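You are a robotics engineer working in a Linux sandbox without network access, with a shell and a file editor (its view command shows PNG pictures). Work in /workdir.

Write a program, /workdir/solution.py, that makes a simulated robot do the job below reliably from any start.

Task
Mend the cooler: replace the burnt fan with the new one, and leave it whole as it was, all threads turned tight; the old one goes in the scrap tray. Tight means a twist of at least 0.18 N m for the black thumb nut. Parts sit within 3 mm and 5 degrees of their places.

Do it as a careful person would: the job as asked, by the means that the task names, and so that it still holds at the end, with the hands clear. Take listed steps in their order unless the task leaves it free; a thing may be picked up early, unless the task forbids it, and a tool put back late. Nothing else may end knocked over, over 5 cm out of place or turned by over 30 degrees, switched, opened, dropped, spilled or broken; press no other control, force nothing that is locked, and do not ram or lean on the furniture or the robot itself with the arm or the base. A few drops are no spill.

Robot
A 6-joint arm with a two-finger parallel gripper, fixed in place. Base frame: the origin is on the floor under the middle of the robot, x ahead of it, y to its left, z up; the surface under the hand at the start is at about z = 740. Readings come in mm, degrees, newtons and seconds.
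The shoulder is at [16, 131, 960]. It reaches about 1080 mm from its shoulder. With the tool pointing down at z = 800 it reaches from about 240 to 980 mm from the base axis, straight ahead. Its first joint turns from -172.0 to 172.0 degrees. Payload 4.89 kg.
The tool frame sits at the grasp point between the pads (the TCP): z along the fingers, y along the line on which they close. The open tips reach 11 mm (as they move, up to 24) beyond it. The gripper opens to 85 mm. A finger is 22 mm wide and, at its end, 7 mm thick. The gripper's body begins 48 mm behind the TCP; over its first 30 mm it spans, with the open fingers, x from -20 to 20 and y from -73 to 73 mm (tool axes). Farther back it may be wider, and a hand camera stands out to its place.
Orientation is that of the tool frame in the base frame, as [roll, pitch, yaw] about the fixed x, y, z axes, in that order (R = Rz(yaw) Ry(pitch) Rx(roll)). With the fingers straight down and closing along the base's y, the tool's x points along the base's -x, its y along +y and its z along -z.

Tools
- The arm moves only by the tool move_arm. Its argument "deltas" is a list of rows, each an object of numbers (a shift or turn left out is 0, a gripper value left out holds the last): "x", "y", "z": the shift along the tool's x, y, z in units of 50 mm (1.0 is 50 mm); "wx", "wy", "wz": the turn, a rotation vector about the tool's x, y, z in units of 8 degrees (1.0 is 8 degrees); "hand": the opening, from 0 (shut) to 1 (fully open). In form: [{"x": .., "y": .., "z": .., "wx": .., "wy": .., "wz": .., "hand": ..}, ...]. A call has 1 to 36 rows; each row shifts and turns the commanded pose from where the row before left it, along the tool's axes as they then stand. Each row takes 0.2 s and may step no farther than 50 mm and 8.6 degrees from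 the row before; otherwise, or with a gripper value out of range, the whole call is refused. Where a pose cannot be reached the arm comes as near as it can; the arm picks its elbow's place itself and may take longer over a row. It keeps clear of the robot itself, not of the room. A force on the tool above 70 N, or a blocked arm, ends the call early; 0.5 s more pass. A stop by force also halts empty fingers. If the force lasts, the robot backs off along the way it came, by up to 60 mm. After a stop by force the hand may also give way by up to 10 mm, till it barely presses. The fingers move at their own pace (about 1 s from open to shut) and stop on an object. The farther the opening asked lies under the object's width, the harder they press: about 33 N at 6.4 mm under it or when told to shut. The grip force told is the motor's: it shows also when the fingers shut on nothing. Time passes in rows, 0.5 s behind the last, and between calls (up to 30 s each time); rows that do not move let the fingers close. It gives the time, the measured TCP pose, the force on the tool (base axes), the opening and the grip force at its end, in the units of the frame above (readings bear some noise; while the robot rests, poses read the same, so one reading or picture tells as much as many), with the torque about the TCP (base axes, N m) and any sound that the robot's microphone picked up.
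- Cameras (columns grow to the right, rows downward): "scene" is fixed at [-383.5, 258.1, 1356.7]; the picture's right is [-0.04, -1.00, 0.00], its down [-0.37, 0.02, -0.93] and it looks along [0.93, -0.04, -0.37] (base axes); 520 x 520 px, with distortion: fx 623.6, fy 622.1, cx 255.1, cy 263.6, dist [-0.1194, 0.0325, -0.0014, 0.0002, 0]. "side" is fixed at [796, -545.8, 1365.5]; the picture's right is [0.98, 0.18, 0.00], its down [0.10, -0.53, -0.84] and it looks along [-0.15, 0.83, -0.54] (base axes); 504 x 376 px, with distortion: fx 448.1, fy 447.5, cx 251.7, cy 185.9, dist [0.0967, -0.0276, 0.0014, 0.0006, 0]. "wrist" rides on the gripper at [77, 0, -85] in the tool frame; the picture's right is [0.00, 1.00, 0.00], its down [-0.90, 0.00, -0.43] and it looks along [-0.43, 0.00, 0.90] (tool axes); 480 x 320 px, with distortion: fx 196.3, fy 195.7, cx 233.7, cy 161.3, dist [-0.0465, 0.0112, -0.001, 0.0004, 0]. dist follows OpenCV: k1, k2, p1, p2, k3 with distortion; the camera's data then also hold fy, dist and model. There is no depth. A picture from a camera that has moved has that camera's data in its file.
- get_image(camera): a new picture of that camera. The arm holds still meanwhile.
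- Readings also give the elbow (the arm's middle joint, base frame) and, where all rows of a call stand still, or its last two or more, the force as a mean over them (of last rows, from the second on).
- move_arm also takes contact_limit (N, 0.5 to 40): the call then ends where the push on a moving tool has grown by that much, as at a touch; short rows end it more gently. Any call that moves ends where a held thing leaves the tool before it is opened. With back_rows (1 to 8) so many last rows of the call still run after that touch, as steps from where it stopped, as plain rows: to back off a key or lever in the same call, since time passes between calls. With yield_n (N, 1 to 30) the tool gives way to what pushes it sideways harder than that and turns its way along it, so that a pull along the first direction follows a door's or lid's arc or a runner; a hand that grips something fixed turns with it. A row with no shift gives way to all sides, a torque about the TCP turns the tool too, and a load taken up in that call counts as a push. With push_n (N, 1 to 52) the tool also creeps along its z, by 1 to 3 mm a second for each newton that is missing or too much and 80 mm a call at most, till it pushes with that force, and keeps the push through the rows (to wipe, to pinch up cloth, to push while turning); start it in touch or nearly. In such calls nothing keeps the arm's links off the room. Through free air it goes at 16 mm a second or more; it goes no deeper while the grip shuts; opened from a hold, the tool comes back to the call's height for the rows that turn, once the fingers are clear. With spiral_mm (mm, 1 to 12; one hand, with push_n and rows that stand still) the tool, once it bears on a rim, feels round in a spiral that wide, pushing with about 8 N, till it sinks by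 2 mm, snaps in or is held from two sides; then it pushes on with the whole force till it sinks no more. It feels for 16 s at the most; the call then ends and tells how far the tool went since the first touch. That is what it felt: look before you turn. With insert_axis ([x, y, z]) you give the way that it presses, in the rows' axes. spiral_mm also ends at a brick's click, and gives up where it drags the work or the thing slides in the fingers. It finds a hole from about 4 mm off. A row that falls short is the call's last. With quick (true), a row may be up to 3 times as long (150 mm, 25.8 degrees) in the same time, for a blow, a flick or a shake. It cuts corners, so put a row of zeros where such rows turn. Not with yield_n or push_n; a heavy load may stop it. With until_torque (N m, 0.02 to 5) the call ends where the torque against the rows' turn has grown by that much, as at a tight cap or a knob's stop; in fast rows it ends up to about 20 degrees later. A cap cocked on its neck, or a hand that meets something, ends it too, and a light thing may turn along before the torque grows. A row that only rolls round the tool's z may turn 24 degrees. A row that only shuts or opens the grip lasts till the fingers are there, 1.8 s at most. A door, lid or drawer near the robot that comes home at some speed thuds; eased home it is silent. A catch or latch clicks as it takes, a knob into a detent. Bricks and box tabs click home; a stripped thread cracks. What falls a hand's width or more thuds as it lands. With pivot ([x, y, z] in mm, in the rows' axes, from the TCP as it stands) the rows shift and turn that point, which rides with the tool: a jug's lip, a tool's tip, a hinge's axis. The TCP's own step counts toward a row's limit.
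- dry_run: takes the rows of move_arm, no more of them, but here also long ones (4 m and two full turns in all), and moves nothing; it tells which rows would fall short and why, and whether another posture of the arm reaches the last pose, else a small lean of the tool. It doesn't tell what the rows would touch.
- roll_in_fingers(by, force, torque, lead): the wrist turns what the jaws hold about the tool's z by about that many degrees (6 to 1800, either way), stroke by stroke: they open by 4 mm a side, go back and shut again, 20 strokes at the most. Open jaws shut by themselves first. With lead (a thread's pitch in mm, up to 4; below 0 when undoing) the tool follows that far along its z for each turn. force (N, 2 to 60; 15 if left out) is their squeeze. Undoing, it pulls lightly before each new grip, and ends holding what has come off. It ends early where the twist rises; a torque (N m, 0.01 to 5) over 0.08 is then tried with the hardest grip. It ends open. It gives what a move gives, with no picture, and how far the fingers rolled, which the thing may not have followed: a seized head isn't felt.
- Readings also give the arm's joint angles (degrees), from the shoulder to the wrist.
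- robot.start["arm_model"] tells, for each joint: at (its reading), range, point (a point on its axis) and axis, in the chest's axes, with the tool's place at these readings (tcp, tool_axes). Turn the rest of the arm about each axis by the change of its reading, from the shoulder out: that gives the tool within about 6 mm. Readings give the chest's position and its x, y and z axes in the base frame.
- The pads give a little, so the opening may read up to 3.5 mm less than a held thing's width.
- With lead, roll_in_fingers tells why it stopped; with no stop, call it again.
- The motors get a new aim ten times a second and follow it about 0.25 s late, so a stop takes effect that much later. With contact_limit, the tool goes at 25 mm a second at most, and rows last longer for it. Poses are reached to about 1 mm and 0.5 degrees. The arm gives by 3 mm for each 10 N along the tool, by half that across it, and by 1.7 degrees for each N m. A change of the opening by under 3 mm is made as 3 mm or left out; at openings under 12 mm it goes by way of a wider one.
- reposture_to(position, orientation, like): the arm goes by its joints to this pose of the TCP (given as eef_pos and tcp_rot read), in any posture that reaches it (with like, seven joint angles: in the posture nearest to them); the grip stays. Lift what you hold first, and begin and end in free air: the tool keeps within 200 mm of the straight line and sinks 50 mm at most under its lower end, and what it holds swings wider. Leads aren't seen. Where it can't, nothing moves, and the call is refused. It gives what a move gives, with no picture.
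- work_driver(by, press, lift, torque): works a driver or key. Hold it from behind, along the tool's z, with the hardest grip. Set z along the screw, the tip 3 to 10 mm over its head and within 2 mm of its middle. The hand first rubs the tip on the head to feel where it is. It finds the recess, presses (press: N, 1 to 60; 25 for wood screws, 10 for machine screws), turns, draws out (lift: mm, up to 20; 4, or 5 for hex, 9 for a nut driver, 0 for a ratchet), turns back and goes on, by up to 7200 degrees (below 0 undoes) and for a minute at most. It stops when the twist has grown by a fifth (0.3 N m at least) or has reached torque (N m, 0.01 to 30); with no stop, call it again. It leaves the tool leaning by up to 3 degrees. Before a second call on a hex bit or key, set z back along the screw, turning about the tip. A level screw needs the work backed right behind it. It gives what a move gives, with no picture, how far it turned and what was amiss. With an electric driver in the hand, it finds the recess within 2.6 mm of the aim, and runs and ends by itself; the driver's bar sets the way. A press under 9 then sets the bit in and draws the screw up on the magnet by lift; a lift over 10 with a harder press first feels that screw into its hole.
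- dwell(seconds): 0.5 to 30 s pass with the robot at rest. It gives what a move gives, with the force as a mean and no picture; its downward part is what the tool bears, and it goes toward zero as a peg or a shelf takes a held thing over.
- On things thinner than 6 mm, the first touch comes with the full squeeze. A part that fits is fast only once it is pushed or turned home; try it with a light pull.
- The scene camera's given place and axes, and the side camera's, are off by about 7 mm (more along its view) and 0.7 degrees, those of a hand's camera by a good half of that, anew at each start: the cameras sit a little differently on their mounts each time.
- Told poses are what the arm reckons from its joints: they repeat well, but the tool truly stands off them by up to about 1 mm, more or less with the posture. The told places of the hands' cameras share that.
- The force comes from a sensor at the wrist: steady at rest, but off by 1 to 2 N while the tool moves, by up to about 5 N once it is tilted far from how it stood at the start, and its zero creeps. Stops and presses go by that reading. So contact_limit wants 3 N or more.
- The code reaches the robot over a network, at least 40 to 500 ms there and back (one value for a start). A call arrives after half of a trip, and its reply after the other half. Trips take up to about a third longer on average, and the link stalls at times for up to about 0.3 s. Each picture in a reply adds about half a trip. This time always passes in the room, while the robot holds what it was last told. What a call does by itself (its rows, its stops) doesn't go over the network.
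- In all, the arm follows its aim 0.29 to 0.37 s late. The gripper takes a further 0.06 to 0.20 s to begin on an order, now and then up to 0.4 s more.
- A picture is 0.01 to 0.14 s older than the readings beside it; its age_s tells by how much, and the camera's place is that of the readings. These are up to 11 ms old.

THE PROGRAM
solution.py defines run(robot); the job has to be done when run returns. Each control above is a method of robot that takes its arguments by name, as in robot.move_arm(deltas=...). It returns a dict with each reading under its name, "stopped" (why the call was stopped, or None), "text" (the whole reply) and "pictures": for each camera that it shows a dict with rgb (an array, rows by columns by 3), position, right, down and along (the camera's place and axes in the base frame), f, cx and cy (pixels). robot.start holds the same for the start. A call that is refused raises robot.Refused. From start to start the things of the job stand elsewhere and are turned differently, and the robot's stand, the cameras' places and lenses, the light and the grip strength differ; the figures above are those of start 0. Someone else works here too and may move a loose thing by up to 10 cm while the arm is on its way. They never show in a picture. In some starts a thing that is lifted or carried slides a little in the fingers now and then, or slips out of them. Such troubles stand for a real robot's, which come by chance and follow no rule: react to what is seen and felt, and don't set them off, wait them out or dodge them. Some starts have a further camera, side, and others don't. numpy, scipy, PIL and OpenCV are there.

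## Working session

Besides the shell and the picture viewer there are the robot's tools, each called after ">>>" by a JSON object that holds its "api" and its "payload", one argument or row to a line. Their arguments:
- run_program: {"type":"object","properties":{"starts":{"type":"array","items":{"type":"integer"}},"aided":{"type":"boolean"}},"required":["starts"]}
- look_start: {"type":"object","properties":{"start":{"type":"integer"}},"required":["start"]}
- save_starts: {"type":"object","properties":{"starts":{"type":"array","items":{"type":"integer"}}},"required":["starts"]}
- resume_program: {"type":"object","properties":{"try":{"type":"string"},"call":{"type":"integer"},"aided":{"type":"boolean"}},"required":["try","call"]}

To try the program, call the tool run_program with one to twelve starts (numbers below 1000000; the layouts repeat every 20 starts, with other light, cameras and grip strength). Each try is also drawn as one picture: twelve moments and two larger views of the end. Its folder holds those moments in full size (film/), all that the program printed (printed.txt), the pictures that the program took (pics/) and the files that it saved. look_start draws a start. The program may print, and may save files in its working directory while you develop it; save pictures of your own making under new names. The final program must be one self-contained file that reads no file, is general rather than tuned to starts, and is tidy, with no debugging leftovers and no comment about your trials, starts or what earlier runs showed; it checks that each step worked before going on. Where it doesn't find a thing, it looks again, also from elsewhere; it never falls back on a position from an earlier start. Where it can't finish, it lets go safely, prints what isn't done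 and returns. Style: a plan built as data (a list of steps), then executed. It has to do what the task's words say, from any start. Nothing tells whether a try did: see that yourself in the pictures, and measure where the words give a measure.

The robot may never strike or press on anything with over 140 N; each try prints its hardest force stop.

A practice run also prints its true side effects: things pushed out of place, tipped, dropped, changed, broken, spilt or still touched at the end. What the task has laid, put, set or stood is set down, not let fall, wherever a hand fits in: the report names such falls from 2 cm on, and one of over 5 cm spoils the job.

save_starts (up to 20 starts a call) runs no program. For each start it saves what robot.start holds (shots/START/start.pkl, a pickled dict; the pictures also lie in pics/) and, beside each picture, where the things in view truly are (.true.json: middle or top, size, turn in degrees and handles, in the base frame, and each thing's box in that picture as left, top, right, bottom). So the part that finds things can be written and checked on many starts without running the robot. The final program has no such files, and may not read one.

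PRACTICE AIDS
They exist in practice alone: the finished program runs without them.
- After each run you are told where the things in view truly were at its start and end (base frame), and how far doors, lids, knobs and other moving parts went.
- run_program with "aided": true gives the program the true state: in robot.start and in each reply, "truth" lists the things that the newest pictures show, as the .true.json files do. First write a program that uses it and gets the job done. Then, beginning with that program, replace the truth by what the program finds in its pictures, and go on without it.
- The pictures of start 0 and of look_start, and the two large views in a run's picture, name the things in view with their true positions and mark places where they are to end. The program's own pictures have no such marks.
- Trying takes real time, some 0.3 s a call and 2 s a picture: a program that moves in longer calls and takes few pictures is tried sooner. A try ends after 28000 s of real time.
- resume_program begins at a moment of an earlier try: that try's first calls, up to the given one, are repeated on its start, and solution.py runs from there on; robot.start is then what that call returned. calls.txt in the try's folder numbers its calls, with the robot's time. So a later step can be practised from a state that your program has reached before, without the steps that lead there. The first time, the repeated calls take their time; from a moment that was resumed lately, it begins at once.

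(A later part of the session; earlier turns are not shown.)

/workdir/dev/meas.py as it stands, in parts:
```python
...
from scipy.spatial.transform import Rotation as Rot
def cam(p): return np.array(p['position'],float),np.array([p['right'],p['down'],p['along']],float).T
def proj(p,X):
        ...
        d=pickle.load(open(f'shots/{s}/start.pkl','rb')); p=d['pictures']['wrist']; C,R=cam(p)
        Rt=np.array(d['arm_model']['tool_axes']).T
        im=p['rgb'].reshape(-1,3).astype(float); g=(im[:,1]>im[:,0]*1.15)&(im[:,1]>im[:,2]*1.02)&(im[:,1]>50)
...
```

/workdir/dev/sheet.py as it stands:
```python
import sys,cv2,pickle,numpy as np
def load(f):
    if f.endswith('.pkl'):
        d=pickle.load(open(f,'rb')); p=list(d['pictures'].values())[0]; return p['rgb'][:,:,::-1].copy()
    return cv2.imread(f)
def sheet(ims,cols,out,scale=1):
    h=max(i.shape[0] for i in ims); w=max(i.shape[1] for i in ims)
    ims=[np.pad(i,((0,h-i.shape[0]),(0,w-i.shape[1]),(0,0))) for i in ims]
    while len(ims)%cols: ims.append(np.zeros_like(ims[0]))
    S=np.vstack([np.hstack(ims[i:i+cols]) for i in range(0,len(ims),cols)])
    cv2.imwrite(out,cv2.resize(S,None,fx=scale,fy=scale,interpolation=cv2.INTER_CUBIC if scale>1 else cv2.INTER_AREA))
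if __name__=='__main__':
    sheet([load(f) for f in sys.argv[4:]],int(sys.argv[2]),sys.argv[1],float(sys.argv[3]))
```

View /workdir/v/a.png

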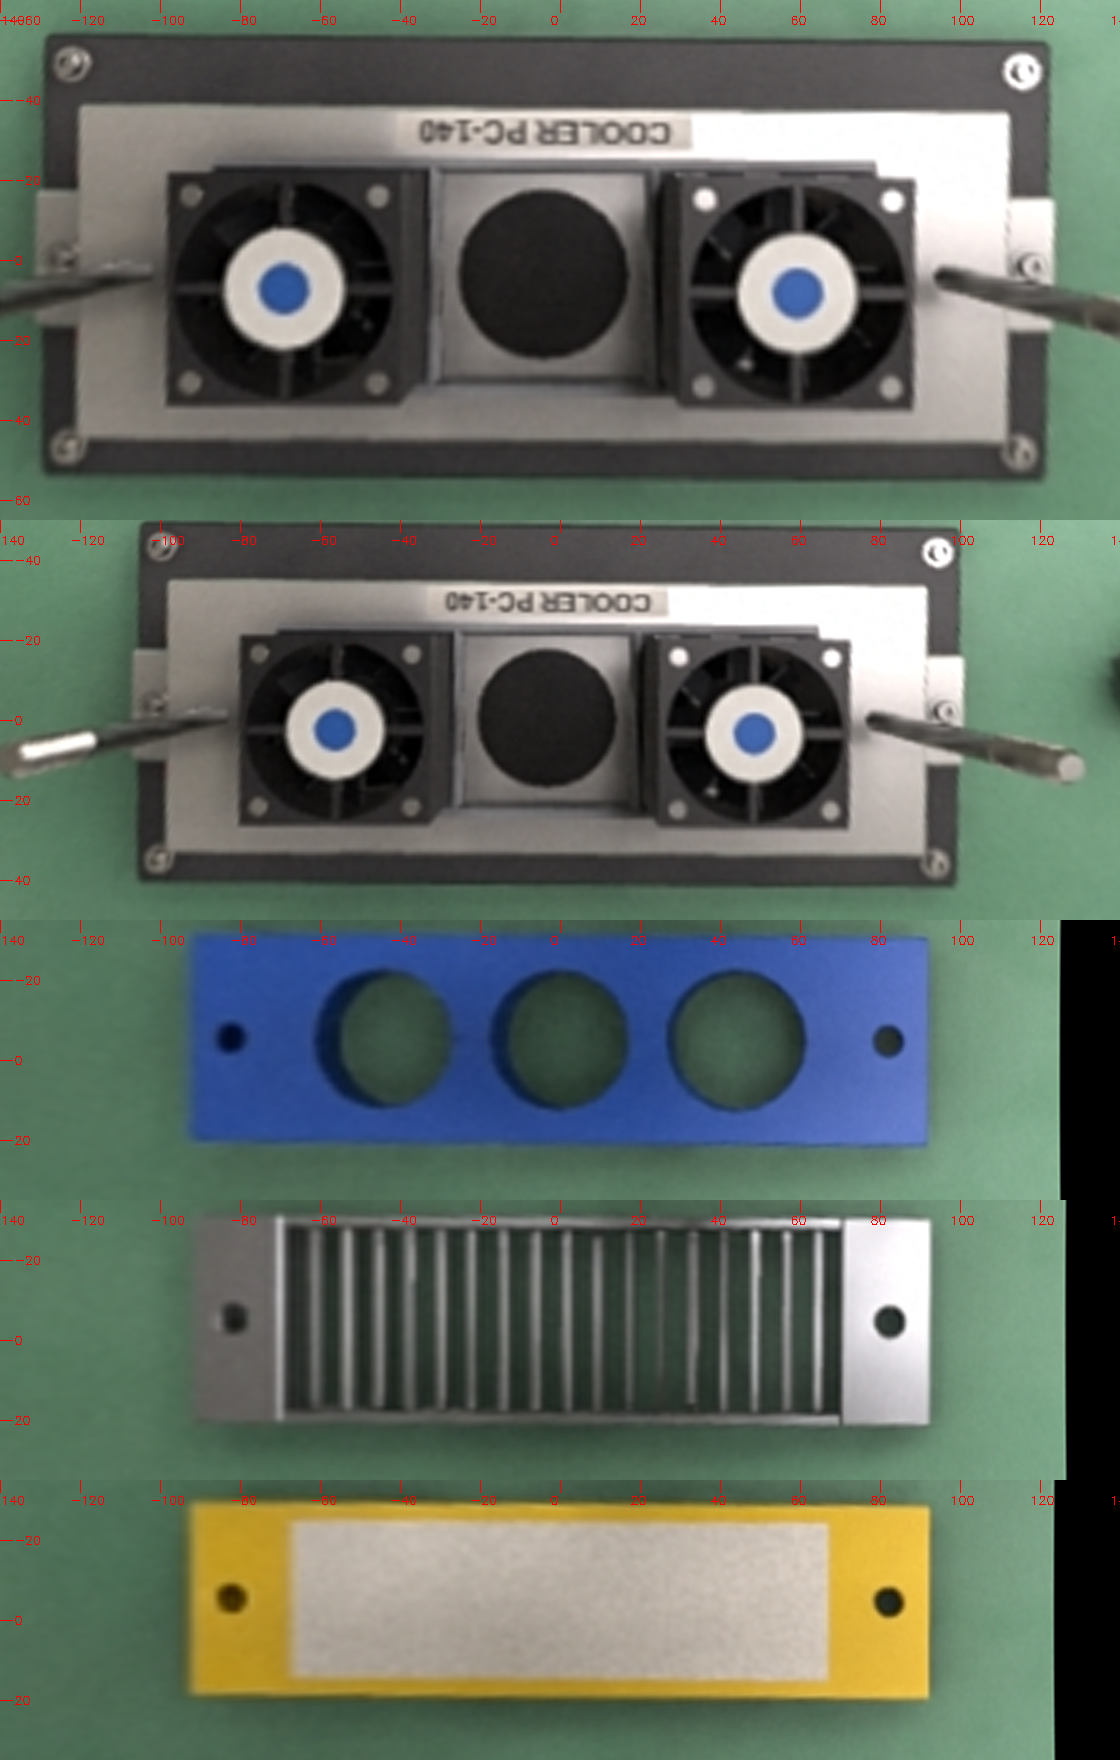

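```bash
cd /workdir; mkdir -p src; cat > src/a_geo.py <<'EOF'
"""Mend the cooler: strip it, swap the burnt fan for the new one and build it up again.

Every thing is found by fitting its model to pictures of the hand camera, which is first
calibrated on the cooler itself. Lengths are in mm, angles in degrees, poses are 4x4 matrices.
"""
import itertools
from collections import namedtuple
from dataclasses import dataclass

import cv2
import numpy as np
from scipy.spatial.transform import Rotation

cv2.setNumThreads(1)

UP = np.array([0.0, 0.0, 1.0])
BENCH_Z = 740.0         # nominal height of the bench; the true one is felt for


class Setback(Exception):
    """A step went wrong in a way that another attempt may put right."""


class GiveUp(Exception):
    """The job can't be finished."""


# ---------------------------------------------------------------------------- geometry

def frame(position=(0, 0, 0), turn=(0, 0, 0)):
    """Pose from a position and a rotation vector; both may be stacked."""
    position, turn = np.broadcast_arrays(np.asarray(position, float), np.asarray(turn, float))
    pose = np.zeros(position.shape[:-1] + (4, 4))
    pose[..., :3, :3] = Rotation.from_rotvec(turn.copy(), degrees=True).as_matrix()
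    pose[..., :3, 3] = position
    pose[..., 3, 3] = 1
    return pose


def nudge(step):
    """Pose from six numbers: a shift and a rotation vector."""
    return frame(step[..., :3], step[..., 3:])


def inverse(pose):
    return np.linalg.inv(pose)


def carry(pose, points):
    return points @ pose[:3, :3].T + pose[:3, 3]


def shifted(pose, shift):
    return frame(shift) @ pose


def turned(pose, turn):
    """The pose turned about its own origin by a rotation vector in base axes."""
    result = pose.copy()
    result[:3, :3] = frame(turn=turn)[:3, :3] @ pose[:3, :3]
    return result


def turn_between(a, b):
    """Rotation vector, in base axes, that takes orientation a to orientation b."""
    return Rotation.from_matrix(b[:3, :3] @ a[:3, :3].T).as_rotvec(degrees=True)


def angle_between(a, b):
    return float(np.linalg.norm(turn_between(a, b)))


def distance(a, b):
    return float(np.linalg.norm(a[:3, 3] - b[:3, 3]))


def heading(pose):
    return float(np.degrees(np.arctan2(pose[1, 0], pose[0, 0])))


def tilt(pose):
    return float(np.degrees(np.arccos(np.clip(pose[2, 2], -1, 1))))


def unit(vectors):
    return vectors / np.maximum(np.linalg.norm(vectors, axis=-1, keepdims=True), 1e-9)


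def pointing_down(position, yaw):
    """Tool pose with the fingers straight down and the camera side toward yaw."""
    return frame(position, yaw * UP) @ frame(turn=(180, 0, 0))


def ramp(values, low, high):
    return np.clip((values - low) / (high - low), 0, 1)


class Box(namedtuple("Box", "pose half")):
    @classmethod
    def between(cls, low, high):
        low, high = np.asarray(low, float), np.asarray(high, float)
        return cls(frame((low + high) / 2), np.abs(high - low) / 2)

    def at(self, pose):
        return Box(pose @ self.pose, self.half)

    def local(self, points):
        return (points - self.pose[:3, 3]) @ self.pose[:3, :3]

    def corners(self):
        return carry(self.pose, np.array(list(itertools.product((-1, 1), repeat=3))) * self.half)

    def skin(self, spacing):
        """Points all over the surface."""
        ticks = [np.linspace(-h, h, int(np.ceil(2 * h / spacing)) + 1) for h in self.half]
        grid = np.stack(np.meshgrid(*ticks), -1).reshape(-1, 3)
        return carry(self.pose, grid[(np.abs(grid) >= self.half - 1e-6).any(1)])

    def gap(self, points):
        """Signed distance of the points from the surface."""
        beyond = np.abs(self.local(points)) - self.half
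        return np.linalg.norm(np.maximum(beyond, 0), axis=-1) + np.minimum(beyond.max(-1), 0)

    def hides(self, points, eye):
        start = self.local(points)
        ray = self.local(eye) - start
        ray[np.abs(ray) < 1e-9] = 1e-9
        half = self.half - 0.3
        first, second = (-half - start) / ray, (half - start) / ray
        enter, leave = np.minimum(first, second).max(1), np.maximum(first, second).min(1)
        return (enter < leave) & (leave > 0) & (enter < 1)


EOF
cat > src/b_models.py <<'EOF'
# ---------------------------------------------------------------------------- models

COLOURS = ("mat", "dark", "metal", "grey", "white", "blue", "yellow", "red", "brown")

STUD_X, STUD_TOP = 82.0, 113.3      # cooler frame: x along it, z up from the bench
THREAD_TOP, THREAD_PITCH = 111.0, 1.0
SEAT_XS, SEAT_Z, SEAT_RIM = (-44.0, 0.0, 44.0), 46.0, 4.0


def rectangle(half_x, half_y, x=0.0, y=0.0):
    return np.array([(-1, -1), (1, -1), (1, 1), (-1, 1)]) * (half_x, half_y) + (x, y)


def circle(radius, x=0.0, y=0.0, sides=16):
    angles = np.arange(sides) * 2 * np.pi / sides
    return np.c_[np.cos(angles), np.sin(angles)] * radius / np.cos(np.pi / sides) + (x, y)


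class Shape:
    """A rigid thing: boxes that it fills, and sampled edges and coloured patches that it shows.

    An edge row holds a point, its direction, the normals of its two faces, its length and
    whether it shows when both faces do. A patch row holds a point, its normal, area and colour.
    """

    def __init__(self, spacing):
        self.spacing = spacing
        self.boxes, self.colours = [], []
        self.edges, self.patches = np.zeros((0, 14)), np.zeros((0, 8))

    def _ticks(self, length, coarse=1.0):
        count = max(1, int(round(length / (self.spacing * coarse))))
        return (np.arange(count) + 0.5) / count

    def _edge(self, a, b, normal, other, crease):
        length = np.linalg.norm(b - a)
        ticks = self._ticks(length)
        rows = [np.r_[a + t * (b - a), unit(b - a), normal, other, length / len(ticks), crease] for t in ticks]
        self.edges = np.vstack([self.edges, rows])

    def _face(self, corner, side, other, normal, colour, outline=None):
        ticks = list(itertools.product(self._ticks(np.linalg.norm(side), 1.5), self._ticks(np.linalg.norm(other), 1.5)))
        area = np.linalg.norm(np.cross(side, other)) / len(ticks)
        rows = np.array([np.r_[corner + s * side + t * other, normal, area, COLOURS.index(colour)] for s, t in ticks])
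        self.patches = np.vstack([self.patches, rows if outline is None else rows[self._inside(rows, outline)]])

    @staticmethod
    def _inside(rows, outline):
        return np.array([cv2.pointPolygonTest(np.float32(outline), (x, y), False) >= 0 for x, y in rows[:, :2]], bool)

    def prism(self, outline, bottom, top, colour, creases=False, edges=True, solid=True):
        low, high = np.r_[outline.min(0), bottom], np.r_[outline.max(0), top]
        if solid:
            self.boxes.append(Box.between(low, high))
            self.colours.append(colour)
        corners = np.c_[outline, np.full(len(outline), bottom)]
        sides = np.roll(corners, -1, 0) - corners
        normals = unit(np.cross(sides, UP))
        rise = (top - bottom) * UP
        for corner, side, normal, before in zip(corners, sides, normals, np.roll(normals, 1, 0)):
            self._face(corner, side, rise, normal, colour)
            if edges:
                self._edge(corner, corner + side, normal, -UP, creases)
                self._edge(corner + rise, corner + rise + side, normal, UP, creases)
                self._edge(corner, corner + rise, normal, before, False)
        for corner, normal in ((low, -UP), (low + rise, UP)):
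            self._face(corner, (high - low) * (1, 0, 0), (high - low) * (0, 1, 0), normal, colour, outline)
        return self

    def mark(self, outline, z, colour=None, facing=1, edges=True):
        """A print on the top or bottom face; without a colour it is a hole."""
        corners = np.c_[outline, np.full(len(outline), z)]
        if edges:
            for a, b in zip(corners, np.roll(corners, -1, 0)):
                self._edge(a, b, facing * UP, facing * UP, True)
        covered = self._inside(self.patches, outline) & (np.abs(self.patches[:, 2] - z) < 0.01)
        if colour:
            self.patches[covered, 7] = COLOURS.index(colour)
        else:
            self.patches = self.patches[~covered]
        return self

    def add(self, other, pose):
        """Takes in another shape that stands at pose."""
        edges, patches = other.edges.copy(), other.patches.copy()
        for rows, vectors in ((edges, (3, 6, 9)), (patches, (3,))):
            rows[:, :3] = carry(pose, rows[:, :3])
            for i in vectors:
                rows[:, i:i + 3] = rows[:, i:i + 3] @ pose[:3, :3].T
        self.edges, self.patches = np.vstack([self.edges, edges]), np.vstack([self.patches, patches])
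        self.boxes += [box.at(pose) for box in other.boxes]
        self.colours += other.colours
        return self

    def half(self):
        return np.abs(np.vstack([box.corners() for box in self.boxes])).max(0)


def plate_shape(width, thickness, colour, windows, window_colour=None):
    shape = Shape(7).prism(rectangle(92, width / 2), -thickness / 2, thickness / 2, colour)
    for facing in (1, -1):
        for x in (-STUD_X, STUD_X):
            shape.mark(circle(4, x, sides=12), facing * thickness / 2, facing=facing)
        for window in windows:
            shape.mark(window, facing * thickness / 2, window_colour, facing)
    return shape


def fan_shape(burnt):
    shape = Shape(3.5).prism(rectangle(20, 20), -14, 14, "brown" if burnt else "dark")
    shape.mark(circle(18.5), 14, "dark", edges=False)
    shape.mark(circle(10.4, sides=24), 14, "brown" if burnt else "white")
    shape.mark(circle(7 if burnt else 4.4), 14, "dark" if burnt else "blue")
    return shape


def nut_shape():
    shape = Shape(3).prism(circle(12.8, sides=28), -8.5, 8.5, "dark", creases=True)
    for facing in (1, -1):
        shape.mark(circle(2.9, sides=8), facing * 8.5, "dark", facing)
    return shape


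def base_shape():
    """The fixed part of the cooler: base plate, heat sink, clamps and studs."""
    shape = Shape(9).prism(rectangle(125, 54), 0, 6, "dark")
    shape.prism(rectangle(95, 33.5), 6, SEAT_Z, "grey")
    for side in (-1, 1):
        shape.prism(rectangle(6, 31, side * 101), 6, 12, "metal", edges=False)
        shape.prism(rectangle(11, 15, side * 112), 6, 18, "metal", edges=False)
        shape.prism(rectangle(2.5, 2.5, side * STUD_X), SEAT_Z, STUD_TOP, "grey", edges=False)
    return shape


def tray_shape():
    shape = Shape(10).prism(rectangle(60, 60), -15, 15, "red", solid=False)
    walls = [Box.between((-60, -60, -15), (60, 60, -11))]
    for quarter in range(4):
        walls.append(Box.between((57, -60, -15), (60, 60, 15)).at(frame(turn=90 * quarter * UP)))
    shape.boxes, shape.colours = walls, ["red"] * len(walls)
    return shape


def leaflet_shape():
    """The board leans back from its front edge, which runs along x through the origin."""
    board = Shape(30).prism(rectangle(210, 158, y=158), -3, 0, "white")
    return Shape(30).add(board, frame(turn=(57, 0, 0)))


@dataclass(eq=False)
class Thing:
    name: str
    shape: Shape
    kind: str                   # "plate", "fan", "nut" or "fixture"
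    home: np.ndarray = None     # its place in the cooler's frame
    pose: np.ndarray = None     # where it was last seen


def make_things():
    """The cooler's parts from the bottom up, and what stands around it."""
    fan, nut = fan_shape(False), nut_shape()
    things = [Thing("cooler", base_shape(), "fixture", frame())]
    things += [Thing(f"fan {i + 1}", fan, "fan", frame((x, 0, 60))) for i, x in enumerate(SEAT_XS)]
    things += [
        Thing("frame", plate_shape(52, 10, "blue", [circle(17.4, x) for x in SEAT_XS]), "plate", frame((0, 0, 79))),
        Thing("cassette", plate_shape(48, 12, "yellow", [rectangle(67.4, 19.5)], "metal"), "plate", frame((0, 0, 90))),
        Thing("grille", plate_shape(52, 9, "grey", [rectangle(70, 23)]), "plate", frame((0, 0, 100.5))),
        Thing("first nut", nut, "nut", frame((-STUD_X, 0, 113.5))),
        Thing("second nut", nut, "nut", frame((STUD_X, 0, 113.5))),
        Thing("new fan", fan, "fan"),
        Thing("tray", tray_shape(), "fixture"),
        Thing("leaflet", leaflet_shape(), "fixture")]
    return {thing.name: thing for thing in things}


def assembly(things):
    """One shape of several things in their places, less what they cover of each other."""
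    shape = Shape(9)
    for thing in things:
        shape.add(thing.shape, thing.home)

    def open_to_view(points):
        return ~np.any([box.gap(points) < -0.01 for box in shape.boxes], 0)

    shape.patches = shape.patches[open_to_view(shape.patches[:, :3] + 5 * shape.patches[:, 3:6])
                                  & (shape.patches[:, 5] > -0.5)]
    shape.edges = shape.edges[open_to_view(shape.edges[:, :3] + shape.edges[:, 6:9] + shape.edges[:, 9:12])]
    return shape


def tip_reach(opening):
    """How far the finger tips reach beyond the TCP."""
    return float(np.interp(opening, (0, 26, 40, 52, 60, 85), (24, 23.8, 22.4, 20.5, 18.6, 10.8)))


def finger_boxes(opening):
    """Pads, links and palm, in the tool frame."""
    tip, pad = tip_reach(opening), opening / 2
    boxes = [Box.between((-20, -45, -80), (20, 45, -48))]
    for side in (-1, 1):
        boxes += [Box.between((-11, side * pad, tip - 20), (11, side * (pad + 7), tip)),
                  Box.between((-11, side * pad, tip - 40), (11, side * (pad + 14), tip - 20)),
                  Box.between((-20, side * max(pad - 8, 10), -75), (20, side * (pad + 18), tip - 40)),
                  Box.between((-15, side * (pad + 18), -80), (15, side * (55 + 0.43 * pad), tip - 48))]
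    return boxes


def hand_boxes(opening):
    """The fingers with the wrist and the camera behind them."""
    return finger_boxes(opening) + [Box.between((-42, -42, -290), (42, 42, -78)),
                                    Box.between((42, -20, -125), (100, 20, -72))]


EOF
cat > src/c_vision.py <<'EOF'
# ---------------------------------------------------------------------------- pictures

MAT_RGB = np.float32([100, 140, 109])
EDGE_BINS = 8
EDGE_WORTH = 6.0        # mm2 of matching colour that one mm of matching edge is worth

Fit = namedtuple("Fit", "pose support fill seen")


class Mount:
    """How the hand camera sits on the tool: as told, and the calibrated correction to that."""

    def __init__(self, start):
        tool = frame(start["eef_pos"])
        tool[:3, :3] = Rotation.from_matrix(np.transpose(start["arm_model"]["tool_axes"])).as_matrix()
        self.told = inverse(tool) @ self.camera_pose(start["pictures"]["wrist"])
        self.correction = frame()

    @staticmethod
    def camera_pose(picture):
        pose = frame(picture["position"])
        axes = np.transpose([picture["right"], picture["down"], picture["along"]])
        pose[:3, :3] = Rotation.from_matrix(axes).as_matrix()
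        return pose


class View:
    """An undistorted, white-balanced picture of the hand camera with its colour and edge maps."""

    def __init__(self, picture, mount, opening):
        self.mount = mount
        self.tool = Mount.camera_pose(picture) @ inverse(mount.told)
        self.focal = np.array([picture["f"], picture.get("fy", picture["f"])])
        self.centre = np.array([picture["cx"], picture["cy"]])
        self.height, self.width = picture["rgb"].shape[:2]
        lens = np.array([[self.focal[0], 0, self.centre[0]], [0, self.focal[1], self.centre[1]], [0, 0, 1]])
        maps = cv2.initUndistortRectifyMap(lens, np.float64(picture.get("dist", np.zeros(5))), None, lens,
                                           (self.width, self.height), cv2.CV_32FC1)
        image = cv2.remap(np.float32(picture["rgb"]), *maps, cv2.INTER_CUBIC, borderMode=cv2.BORDER_REPLICATE)
        self.image = cv2.GaussianBlur(self._balance(image), (0, 0), 0.7)
        self.clear = ~self.cover([box.at(self.tool) for box in finger_boxes(opening)], 3)
        self.clear[:2] = self.clear[-2:] = self.clear[:, :2] = self.clear[:, -2:] = False
        self.colours = self._classify()
        self.ridges = self._ridges()

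    @staticmethod
    def _balance(image):
        pixels = image[::3, ::3].reshape(-1, 3)
        mat = pixels[(pixels[:, 1] > 1.15 * pixels[:, 0]) & (pixels[:, 1] > 1.08 * pixels[:, 2]) & (pixels[:, 1] > 45)]
        if len(mat) < 300:
            return image
        return image * MAT_RGB / np.median(mat[mat[:, 1] >= np.percentile(mat[:, 1], 30)], 0)

    def _classify(self):
        r, g, b = cv2.split(self.image)
        level = (r + g + b) / 3
        scale, light = level + 18, level / MAT_RGB.mean()
        redness = (r - np.maximum(g, b)) / scale
        grey = 1 - ramp((np.maximum(np.maximum(r, g), b) - np.minimum(np.minimum(r, g), b)) / scale, 0.15, 0.25)
        maps = {"mat": ramp((g - np.maximum(r, b)) / scale, 0.08, 0.16) * ramp(light, 0.2, 0.35),
                "dark": np.maximum(grey * (1 - ramp(light, 0.7, 1.0)), 1 - ramp(light, 0.2, 0.35)),
                "metal": grey * ramp(light, 0.35, 0.55),
                "grey": grey,
                "white": grey * ramp(light, 0.8, 1.1),
                "blue": ramp((b - np.maximum(r, g)) / scale, 0.15, 0.35),
                "yellow": ramp((np.minimum(r, g) - b) / scale, 0.25, 0.45) * (1 - ramp(redness, 0.33, 0.43)),
                "red": ramp(redness, 0.6, 0.9)}
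        maps["brown"] = ramp(redness, 0.08, 0.18) * (1 - maps["red"]) * (1 - maps["yellow"])
        return np.float16([maps[name] for name in COLOURS])

    def gradients(self):
        return [cv2.Sobel(self.image, cv2.CV_32F, *order, scale=1 / 8) for order in ((1, 0), (0, 1))]

    def _ridges(self):
        """For each direction, how much more of an edge runs that way here than round about."""
        gx, gy = self.gradients()
        xx, xy, yy = (gx * gx).sum(2), (gx * gy).sum(2), (gy * gy).sum(2)
        ridges = []
        for angle in np.arange(EDGE_BINS) * np.pi / EDGE_BINS:
            c, s = float(np.cos(angle)), float(np.sin(angle))
            across = np.maximum(s * s * xx - 2 * s * c * xy + c * c * yy, 0)
            strength = np.tanh(np.sqrt(across) / 12) * (across / (xx + yy + 1e-3)) ** 2
            ridges.append((cv2.GaussianBlur(strength, (0, 0), 1) - cv2.blur(strength, (13, 13))) * self.clear)
        return np.float16(ridges)

    def camera(self):
        return self.tool @ self.mount.told @ self.mount.correction

    def pixels(self, local):
        """Picture positions of points given in the camera's frame."""
        return local[..., :2] / np.maximum(local[..., 2:], 5) * self.focal.astype(local.dtype) + self.centre.astype(local.dtype)

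    def project(self, points):
        return self.pixels(carry(inverse(self.camera()), points))

    def cells(self, pixels):
        """Row and column indices; what lies outside the picture falls on its blind border."""
        return (np.clip(pixels[..., 1] + 0.5, 0, self.height - 1).astype(int),
                np.clip(pixels[..., 0] + 0.5, 0, self.width - 1).astype(int))

    def at_height(self, pixels, z):
        """Where the rays through the pixels come down to height z."""
        camera = self.camera()
        rays = np.c_[(pixels - self.centre) / self.focal, np.ones(len(pixels))] @ camera[:3, :3].T
        return camera[:3, 3] + rays * ((z - camera[2, 3]) / np.minimum(rays[:, 2], -0.05))[:, None]

    def cover(self, boxes, margin):
        """The pixels that the boxes cover."""
        mask = np.zeros((self.height, self.width), np.uint8)
        for box in boxes:
            local = carry(inverse(self.camera()), box.skin(max(box.half)))
            outline = self.pixels(local[local[:, 2] > 10])
            if len(outline) > 2:
                cv2.fillConvexPoly(mask, cv2.convexHull(np.int32(np.round(outline))), 1)
        return cv2.dilate(mask, np.ones((2 * margin + 1, 2 * margin + 1), np.uint8)) > 0

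    def bench(self):
        """The pixels within the outline of the mat."""
        mat = cv2.morphologyEx(np.uint8(self.colours[0] > 0.5), cv2.MORPH_OPEN, np.ones((5, 5), np.uint8))
        mask = np.zeros_like(mat)
        mat[self.image.mean(2) < 0.55 * MAT_RGB.mean()] = 0
        if mat.any():
            cv2.fillConvexPoly(mask, cv2.convexHull(cv2.findNonZero(mat)), 1)
        return mask > 0


# ---------------------------------------------------------------------------- fitting models to pictures

class Evidence:
    """Rates poses of a shape by the colours and edges in some views.

    A colour says nothing where one of the known things shows the same colour.
    """
    ALIKE = ({"dark", "metal", "grey", "white"}, {"brown", "dark"})

    def __init__(self, shape, views, known=(), bench_only=False):
        self.views = views
        self.patches = self._thin(shape.patches, 6, 220)
        self.edges = self._thin(shape.edges, 12, 260)
        self.votes = []
        for view in views:
            votes = (2 * view.colours - 1) * view.clear
            for colour in np.unique(self.patches[:, 7]).astype(int):
                alike = {COLOURS[colour]}.union(*(group for group in self.ALIKE if COLOURS[colour] in group))
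                boxes = [box.at(thing.pose) for thing in known
                         for box, shown in zip(thing.shape.boxes, thing.shape.colours) if shown in alike]
                mute = view.cover(boxes, 2) | (~view.bench() if bench_only else False)
                votes[colour][mute] = np.minimum(votes[colour][mute], 0)
            self.votes.append(votes)

    @staticmethod
    def _thin(rows, weight_column, count):
        kept = np.float32(rows[np.random.default_rng(0).permutation(len(rows))[:count]])
        kept[:, weight_column] *= len(rows) / len(kept)
        return kept

    def __call__(self, poses):
        return np.concatenate([self._rate(poses[i:i + 300]) for i in range(0, len(poses), 300)])

    def _rate(self, poses):
        patches, edges, total = self.patches, self.edges, np.zeros(len(poses))
        for view, votes in zip(self.views, self.votes):
            local = np.float32(inverse(view.camera()) @ poses)
            axes, origins = local[:, :3, :3].transpose(0, 2, 1), local[:, None, :3, 3]
            eyes = -np.einsum("hij,hj->hi", axes, origins[:, 0])

            def facing(rows, column):
                normals = rows[:, column:column + 3]
                return eyes @ normals.T - (rows[:, :3] * normals).sum(1)

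            points = patches[:, :3] @ axes + origins
            area = patches[:, 6] * np.maximum(facing(patches, 3), 0) / np.linalg.norm(points, axis=2)
            total += (area * votes[(patches[:, 7].astype(int), *view.cells(view.pixels(points)))]).sum(1)

            points = edges[:, :3] @ axes + origins
            pixels = view.pixels(points)
            run = view.pixels(points + edges[:, 3:6] @ axes) - pixels
            direction = np.round(np.arctan2(run[..., 1], run[..., 0]) * EDGE_BINS / np.pi).astype(int) % EDGE_BINS
            shown = edge_shows(facing(edges, 6) > 0, facing(edges, 9) > 0, edges)
            total += EDGE_WORTH * (shown * edges[:, 12] * view.ridges[(direction, *view.cells(pixels))]).sum(1)
        return total

    def likely_pixels(self, index, count, rng):
        """Random pixels of one view that have the shape's main colour and are not accounted for."""
        colour = np.bincount(self.patches[:, 7].astype(int), self.patches[:, 6]).argmax()
        weights = cv2.blur(np.float32(self.votes[index][colour] > 0.3), (5, 5)).ravel().astype(float) ** 2 + 1e-9
        rows, columns = np.divmod(rng.choice(weights.size, count, p=weights / weights.sum()), self.views[index].width)
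        return np.c_[columns, rows].astype(float)


def edge_shows(first_face, second_face, edges):
    return (first_face ^ second_face) | (first_face & second_face & (edges[:, 13] > 0))


def evolve(evidence, seeds, spread, rng, families=6, rounds=7):
    """Improves the best distinct seeds by random steps of shrinking spread; best first."""
    scores = evidence(seeds)
    parents = []
    for index in np.argsort(-scores)[:300]:
        if len(parents) < families and all(distance(seeds[index], other) > 2 * max(spread[:3])
                                           or angle_between(seeds[index], other) > 25 for other in parents):
            parents.append(seeds[index])
    parents = np.array(parents)
    for scale in np.geomspace(1, 0.12, rounds):
        steps = rng.normal(size=(len(parents), 90, 6)) * spread * scale * rng.uniform(0.3, 1, (len(parents), 90, 1))
        steps[:, 0] = 0
        children = parents[:, None] @ nudge(steps.reshape(-1, 6)).reshape(len(parents), -1, 4, 4)
        scores = evidence(children.reshape(-1, 4, 4)).reshape(len(parents), -1)
        parents = children[np.arange(len(parents)), scores.argmax(1)]
    return parents[np.argsort(-scores.max(1))]


Match = namedtuple("Match", "view points normals targets found")


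def match_edges(view, gradients, shape, pose, reach, screens=()):
    """For each visible edge sample, the nearest clear edge of the picture within reach pixels."""
    eye = view.camera()[:3, 3]
    edges = shape.edges
    sight = carry(inverse(pose), eye) - edges[:, :3]
    edges = edges[edge_shows((sight * edges[:, 6:9]).sum(1) > 0, (sight * edges[:, 9:12]).sum(1) > 0, edges)]
    points = carry(pose, edges[:, :3])
    pixels = view.project(points)
    run = view.project(points + edges[:, 3:6] @ pose[:3, :3].T) - pixels
    lengths = np.linalg.norm(run, axis=1)
    visible = view.clear[view.cells(pixels)] & (lengths > 0.35 * np.median(lengths))
    for box in [box.at(pose) for box in shape.boxes if len(shape.boxes) > 1] + list(screens):
        visible &= ~box.hides(points, eye)
    if not visible.any():
        return Match(view, np.zeros((0, 3)), np.zeros((0, 2)), np.zeros(0), np.zeros(0, bool))
    pixels, normals = pixels[visible], unit(run[visible, ::-1] * (1, -1))
    offsets = np.arange(-reach - 0.5, reach + 0.51, 0.5)
    probes = np.float32(pixels[:, None] + offsets[:, None] * normals[:, None])
    gx, gy = (cv2.remap(image, probes, None, cv2.INTER_CUBIC) for image in gradients)
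    across = np.linalg.norm(gx * normals[:, None, :1] + gy * normals[:, None, 1:], axis=2)
    along = np.linalg.norm(gx * normals[:, None, 1:] - gy * normals[:, None, :1], axis=2)
    before, here, after = across[:, :-2], across[:, 1:-1], across[:, 2:]
    peaks = (here >= before) & (here > after) & (here > 2.5) & (here > 1.5 * along[:, 1:-1])
    merit = peaks * np.sqrt(np.minimum(here, 40)) * np.exp(-0.5 * (offsets[1:-1] / (0.7 * reach)) ** 2)
    best = np.arange(len(pixels)), merit.argmax(1)
    fine = 0.25 * (before[best] - after[best]) / np.minimum(before[best] - 2 * here[best] + after[best], -1e-6)
    targets = (pixels * normals).sum(1) + offsets[1:-1][best[1]] + np.clip(fine, -0.25, 0.25)
    return Match(view, edges[visible, :3], normals, targets, merit[best] > 0)


def misfits(matches, pose, camera_step=None):
    """Pixel distances of the matched edges from the model's."""
    result = []
    for match in matches:
        camera = match.view.camera() if camera_step is None else match.view.camera() @ nudge(camera_step)
        pixels = match.view.pixels(carry(inverse(camera) @ pose, match.points))
        result.append(np.where(match.found, (pixels * match.normals).sum(1) - match.targets, 99))
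    return np.concatenate(result)


def solve(matches, pose, freedom, tolerance, camera_freedom=(0,) * 6):
    """Robust least squares for the pose, and for the camera's mount if that has freedom."""
    freedom = np.r_[freedom, camera_freedom].astype(float)
    free = np.flatnonzero(freedom)
    step = np.zeros(12)

    def errors(values):
        return misfits(matches, pose @ nudge(values[:6]), values[6:] if values[6:].any() else None)

    now = errors(step)
    slopes = np.transpose([(errors(0.01 * np.eye(12)[i]) - now) / 0.01 for i in free])
    for _ in range(6):
        weights = (np.abs(now) < 50) / (1 + (now / tolerance) ** 2) ** 2
        prior = 1 / freedom[free] ** 2
        step[free] -= np.linalg.solve(slopes.T @ (slopes * weights[:, None]) + np.diag(prior),
                                      slopes.T @ (weights * now) + prior * step[free])
        now = errors(step)
    return pose @ nudge(step[:6]), nudge(step[6:])


def refine(shape, pose, views, freedom, screens=(), reaches=(4, 2.5, 1.5)):
    """Snaps the model's edges to those of the pictures, and tells how well it then fits."""
    gradients = [view.gradients() for view in views]
    for reach in reaches:
        matches = [match_edges(view, slopes, shape, pose, reach, screens) for view, slopes in zip(views, gradients)]
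        pose, _ = solve(matches, pose, freedom, reach / 2)
    errors = np.abs(misfits(matches, pose))
    support = float(np.mean(errors < 0.8)) if len(errors) > 10 else 0.0
    return Fit(pose, support, *colour_fill(shape, pose, views, screens))


def colour_fill(shape, pose, views, screens=()):
    """The share of the visible surface that has its colour, and the best share in view."""
    points, normals = carry(pose, shape.patches[:, :3]), shape.patches[:, 3:6] @ pose[:3, :3].T
    right = total = seen = 0.0
    for view in views:
        eye = view.camera()[:3, 3]
        area = shape.patches[:, 6] * np.maximum((unit(eye - points) * normals).sum(1), 0)
        cells = view.cells(view.project(points))
        visible = view.clear[cells]
        for box in screens:
            visible &= ~box.hides(points, eye)
        right += (area * visible * view.colours[(shape.patches[:, 7].astype(int), *cells)]).sum()
        total += (area * visible).sum()
        seen = max(seen, (area * visible).sum() / area.sum())
    return float(right / max(total, 1e-6)), float(seen)


def calibrate(shape, pose, views, rng):
    """Fits the camera's mount and the shape's place on the bench to views from all round."""
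    mount, gradients = views[0].mount, [view.gradients() for view in views]
    poses = [evolve(Evidence(shape, [view]), pose[None], np.array([7, 7, 4, 0, 0, 1.5]), rng, rounds=9)[0] for view in views]
    poses = [refine(shape, own, [view], (4, 4, 4, 0.5, 0.5, 1)).pose for view, own in zip(views, poses)]
    for reach, tolerance in ((2, 30), (3, 2), (2, 1), (1.5, 0.6), (1.5, 0.6)):
        matches = [match_edges(view, slopes, shape, own, reach) for view, slopes, own in zip(views, gradients, poses)]
        pose, step = solve(matches, pose, (20, 20, 0, 0, 0, 5), tolerance, (4, 4, 4, 0.5, 0.5, 0.5))
        mount.correction = mount.correction @ step
        poses = [pose] * len(views)
    return refine(shape, pose, views, (2, 2, 0, 0, 0, 1), reaches=(1.5,))


EOF
cat > dev/lib.py <<'EOF'
import pickle,glob,json,time,sys,os
os.environ.setdefault('OPENBLAS_NUM_THREADS','1')
exec(''.join(open(f).read() for f in sorted(glob.glob('/workdir/src/[a-z]_*.py'))))
sys.path.insert(0,'/workdir/dev')
from sheet import sheet
def start(s): return pickle.load(open(f'/workdir/shots/{s%20}/start.pkl','rb'))
def lview(f,mount,w=None):
    d=pickle.load(open(f,'rb')); v=View(d['pictures']['wrist'],mount,d.get('w',85) if w is None else w); v.truth=d.get('truth'); return v
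def draw(view,items=(),k=2,mask=True):
    im=cv2.resize(np.uint8(np.clip(view.image,0,255))[:,:,::-1],None,fx=k,fy=k,interpolation=cv2.INTER_CUBIC)
    if mask:
        cs,_=cv2.findContours(cv2.resize(np.uint8(view.clear),None,fx=k,fy=k,interpolation=cv2.INTER_NEAREST),cv2.RETR_LIST,cv2.CHAIN_APPROX_SIMPLE); cv2.drawContours(im,cs,-1,(255,0,255),1)
    for shape,pose in items:
        m=match_edges(view,view.gradients(),shape,pose,1.5); e=misfits([m],pose)
        for p,x in zip(view.project(carry(pose,m.points)),e):
            cv2.circle(im,tuple(int(round(((c+.5)*k-.5)*16)) for c in p),20,(0,255,0) if abs(x)<0.8 else (0,0,255),-1,cv2.LINE_AA,4)
    return im
def truth_pose(t): return frame(t['centre'],t['yaw']*UP)
EOF
cat > dev/t1.py <<'EOF'
from lib import *
th=make_things(); whole=assembly([t for t in th.values() if t.home is not None]); print(len(whole.edges),len(whole.patches))
ims=[];out={}
for s in [0,1,2,3,4,5,6,7,8,12,13,14]:
    m=Mount(start(s)); t0=time.time()
    vs=[lview(f'/workdir/runs/010_start{s}/{n}.pkl',m) for n in ('high','cal0','cal1','cal2','cal3')]
    g=[t for t in vs[0].truth if t['name']=='fan grille'][0]; T=frame([*g['centre'][:2],740],g['yaw']*UP)
    t1=time.time(); fit=calibrate(whole,T@frame((3,-2,0),(0,0,1)),vs,np.random.default_rng(0))
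    c=m.correction; out[s]=(c,fit.pose)
    print(s,np.round((inverse(T)@fit.pose)[:3,3],2),round(heading(fit.pose)-g['yaw'],2),'sup %.2f fill %.2f'%fit[1:3],np.round(c[:3,3],1),np.round(turn_between(np.eye(4),c),2),'%.1f %.1f'%(t1-t0,time.time()-t1))
    if s in (0,7): ims+=[draw(v,[(whole,fit.pose)]) for v in vs[1:3]]
pickle.dump(out,open('/workdir/dev/cal.pkl','wb'))
sheet(ims,2,'/workdir/v/a.png',0.9)
EOF
cd dev; python3 t1.py
```

```text
1030 1074
0 [4.93 0.33 0.  ] -3.65 sup 0.49 fill 0.74 [ 4.2 -1.1  3.6] [-0.34 -2.21  3.12] 0.3 0.7
1 [6.21 0.73 0.  ] 5.33 sup 0.39 fill 0.70 [-8.5 10.2  4.1] [ 2.12  3.07 -4.3 ] 0.3 0.6
2 [-1.09  1.14  0.  ] 0.74 sup 0.52 fill 0.70 [-0.8  1.1 -2.4] [ 0.47  1.12 -0.53] 0.3 0.6
3 [2.87 0.28 0.  ] 10.46 sup 0.41 fill 0.75 [ 3.4  2.3 -4.2] [  0.7    2.37 -10.3 ] 0.2 0.4
4 [4.04 0.5  0.  ] -9.18 sup 0.40 fill 0.77 [-0.2  4.6 -0.4] [ 1.01 -4.04  8.54] 0.2 0.5
5 [ 5.93 -0.5   0.  ] -7.29 sup 0.43 fill 0.73 [-3.6  9.6  4.7] [ 0.97 -2.75  6.68] 0.2 0.4
6 [ 0.17 -2.42  0.  ] 8.22 sup 0.53 fill 0.74 [-3.4  4.1 -6. ] [ 0.42  2.85 -7.53] 0.2 0.4
7 [ 1.4  -0.36  0.  ] -3.04 sup 0.44 fill 0.71 [ 0.7  6.9 -0.5] [ 0.52 -0.52  2.85] 0.2 0.5
8 [-1.34 -0.35  0.  ] -6.65 sup 0.57 fill 0.72 [7.1 3.6 2.5] [ 0.21 -3.51  6.06] 0.2 0.4
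12 [ 3.83 -0.46  0.  ] -2.06 sup 0.36 fill 0.72 [2.1 7.1 3.6] [ 1.29 -0.95  1.73] 0.2 0.6
13 [-5.02 -1.07  0.  ] 12.0 sup 0.33 fill 0.75 [ 2.5 12.4  4.6] [  1.33   4.6  -10.88] 0.2 0.4
14 [-1.99 -0.54  0.  ] 2.17 sup 0.78 fill 0.69 [-0.5 -1.8 -2.3] [ 0.06  1.27 -1.67] 0.2 0.5
```

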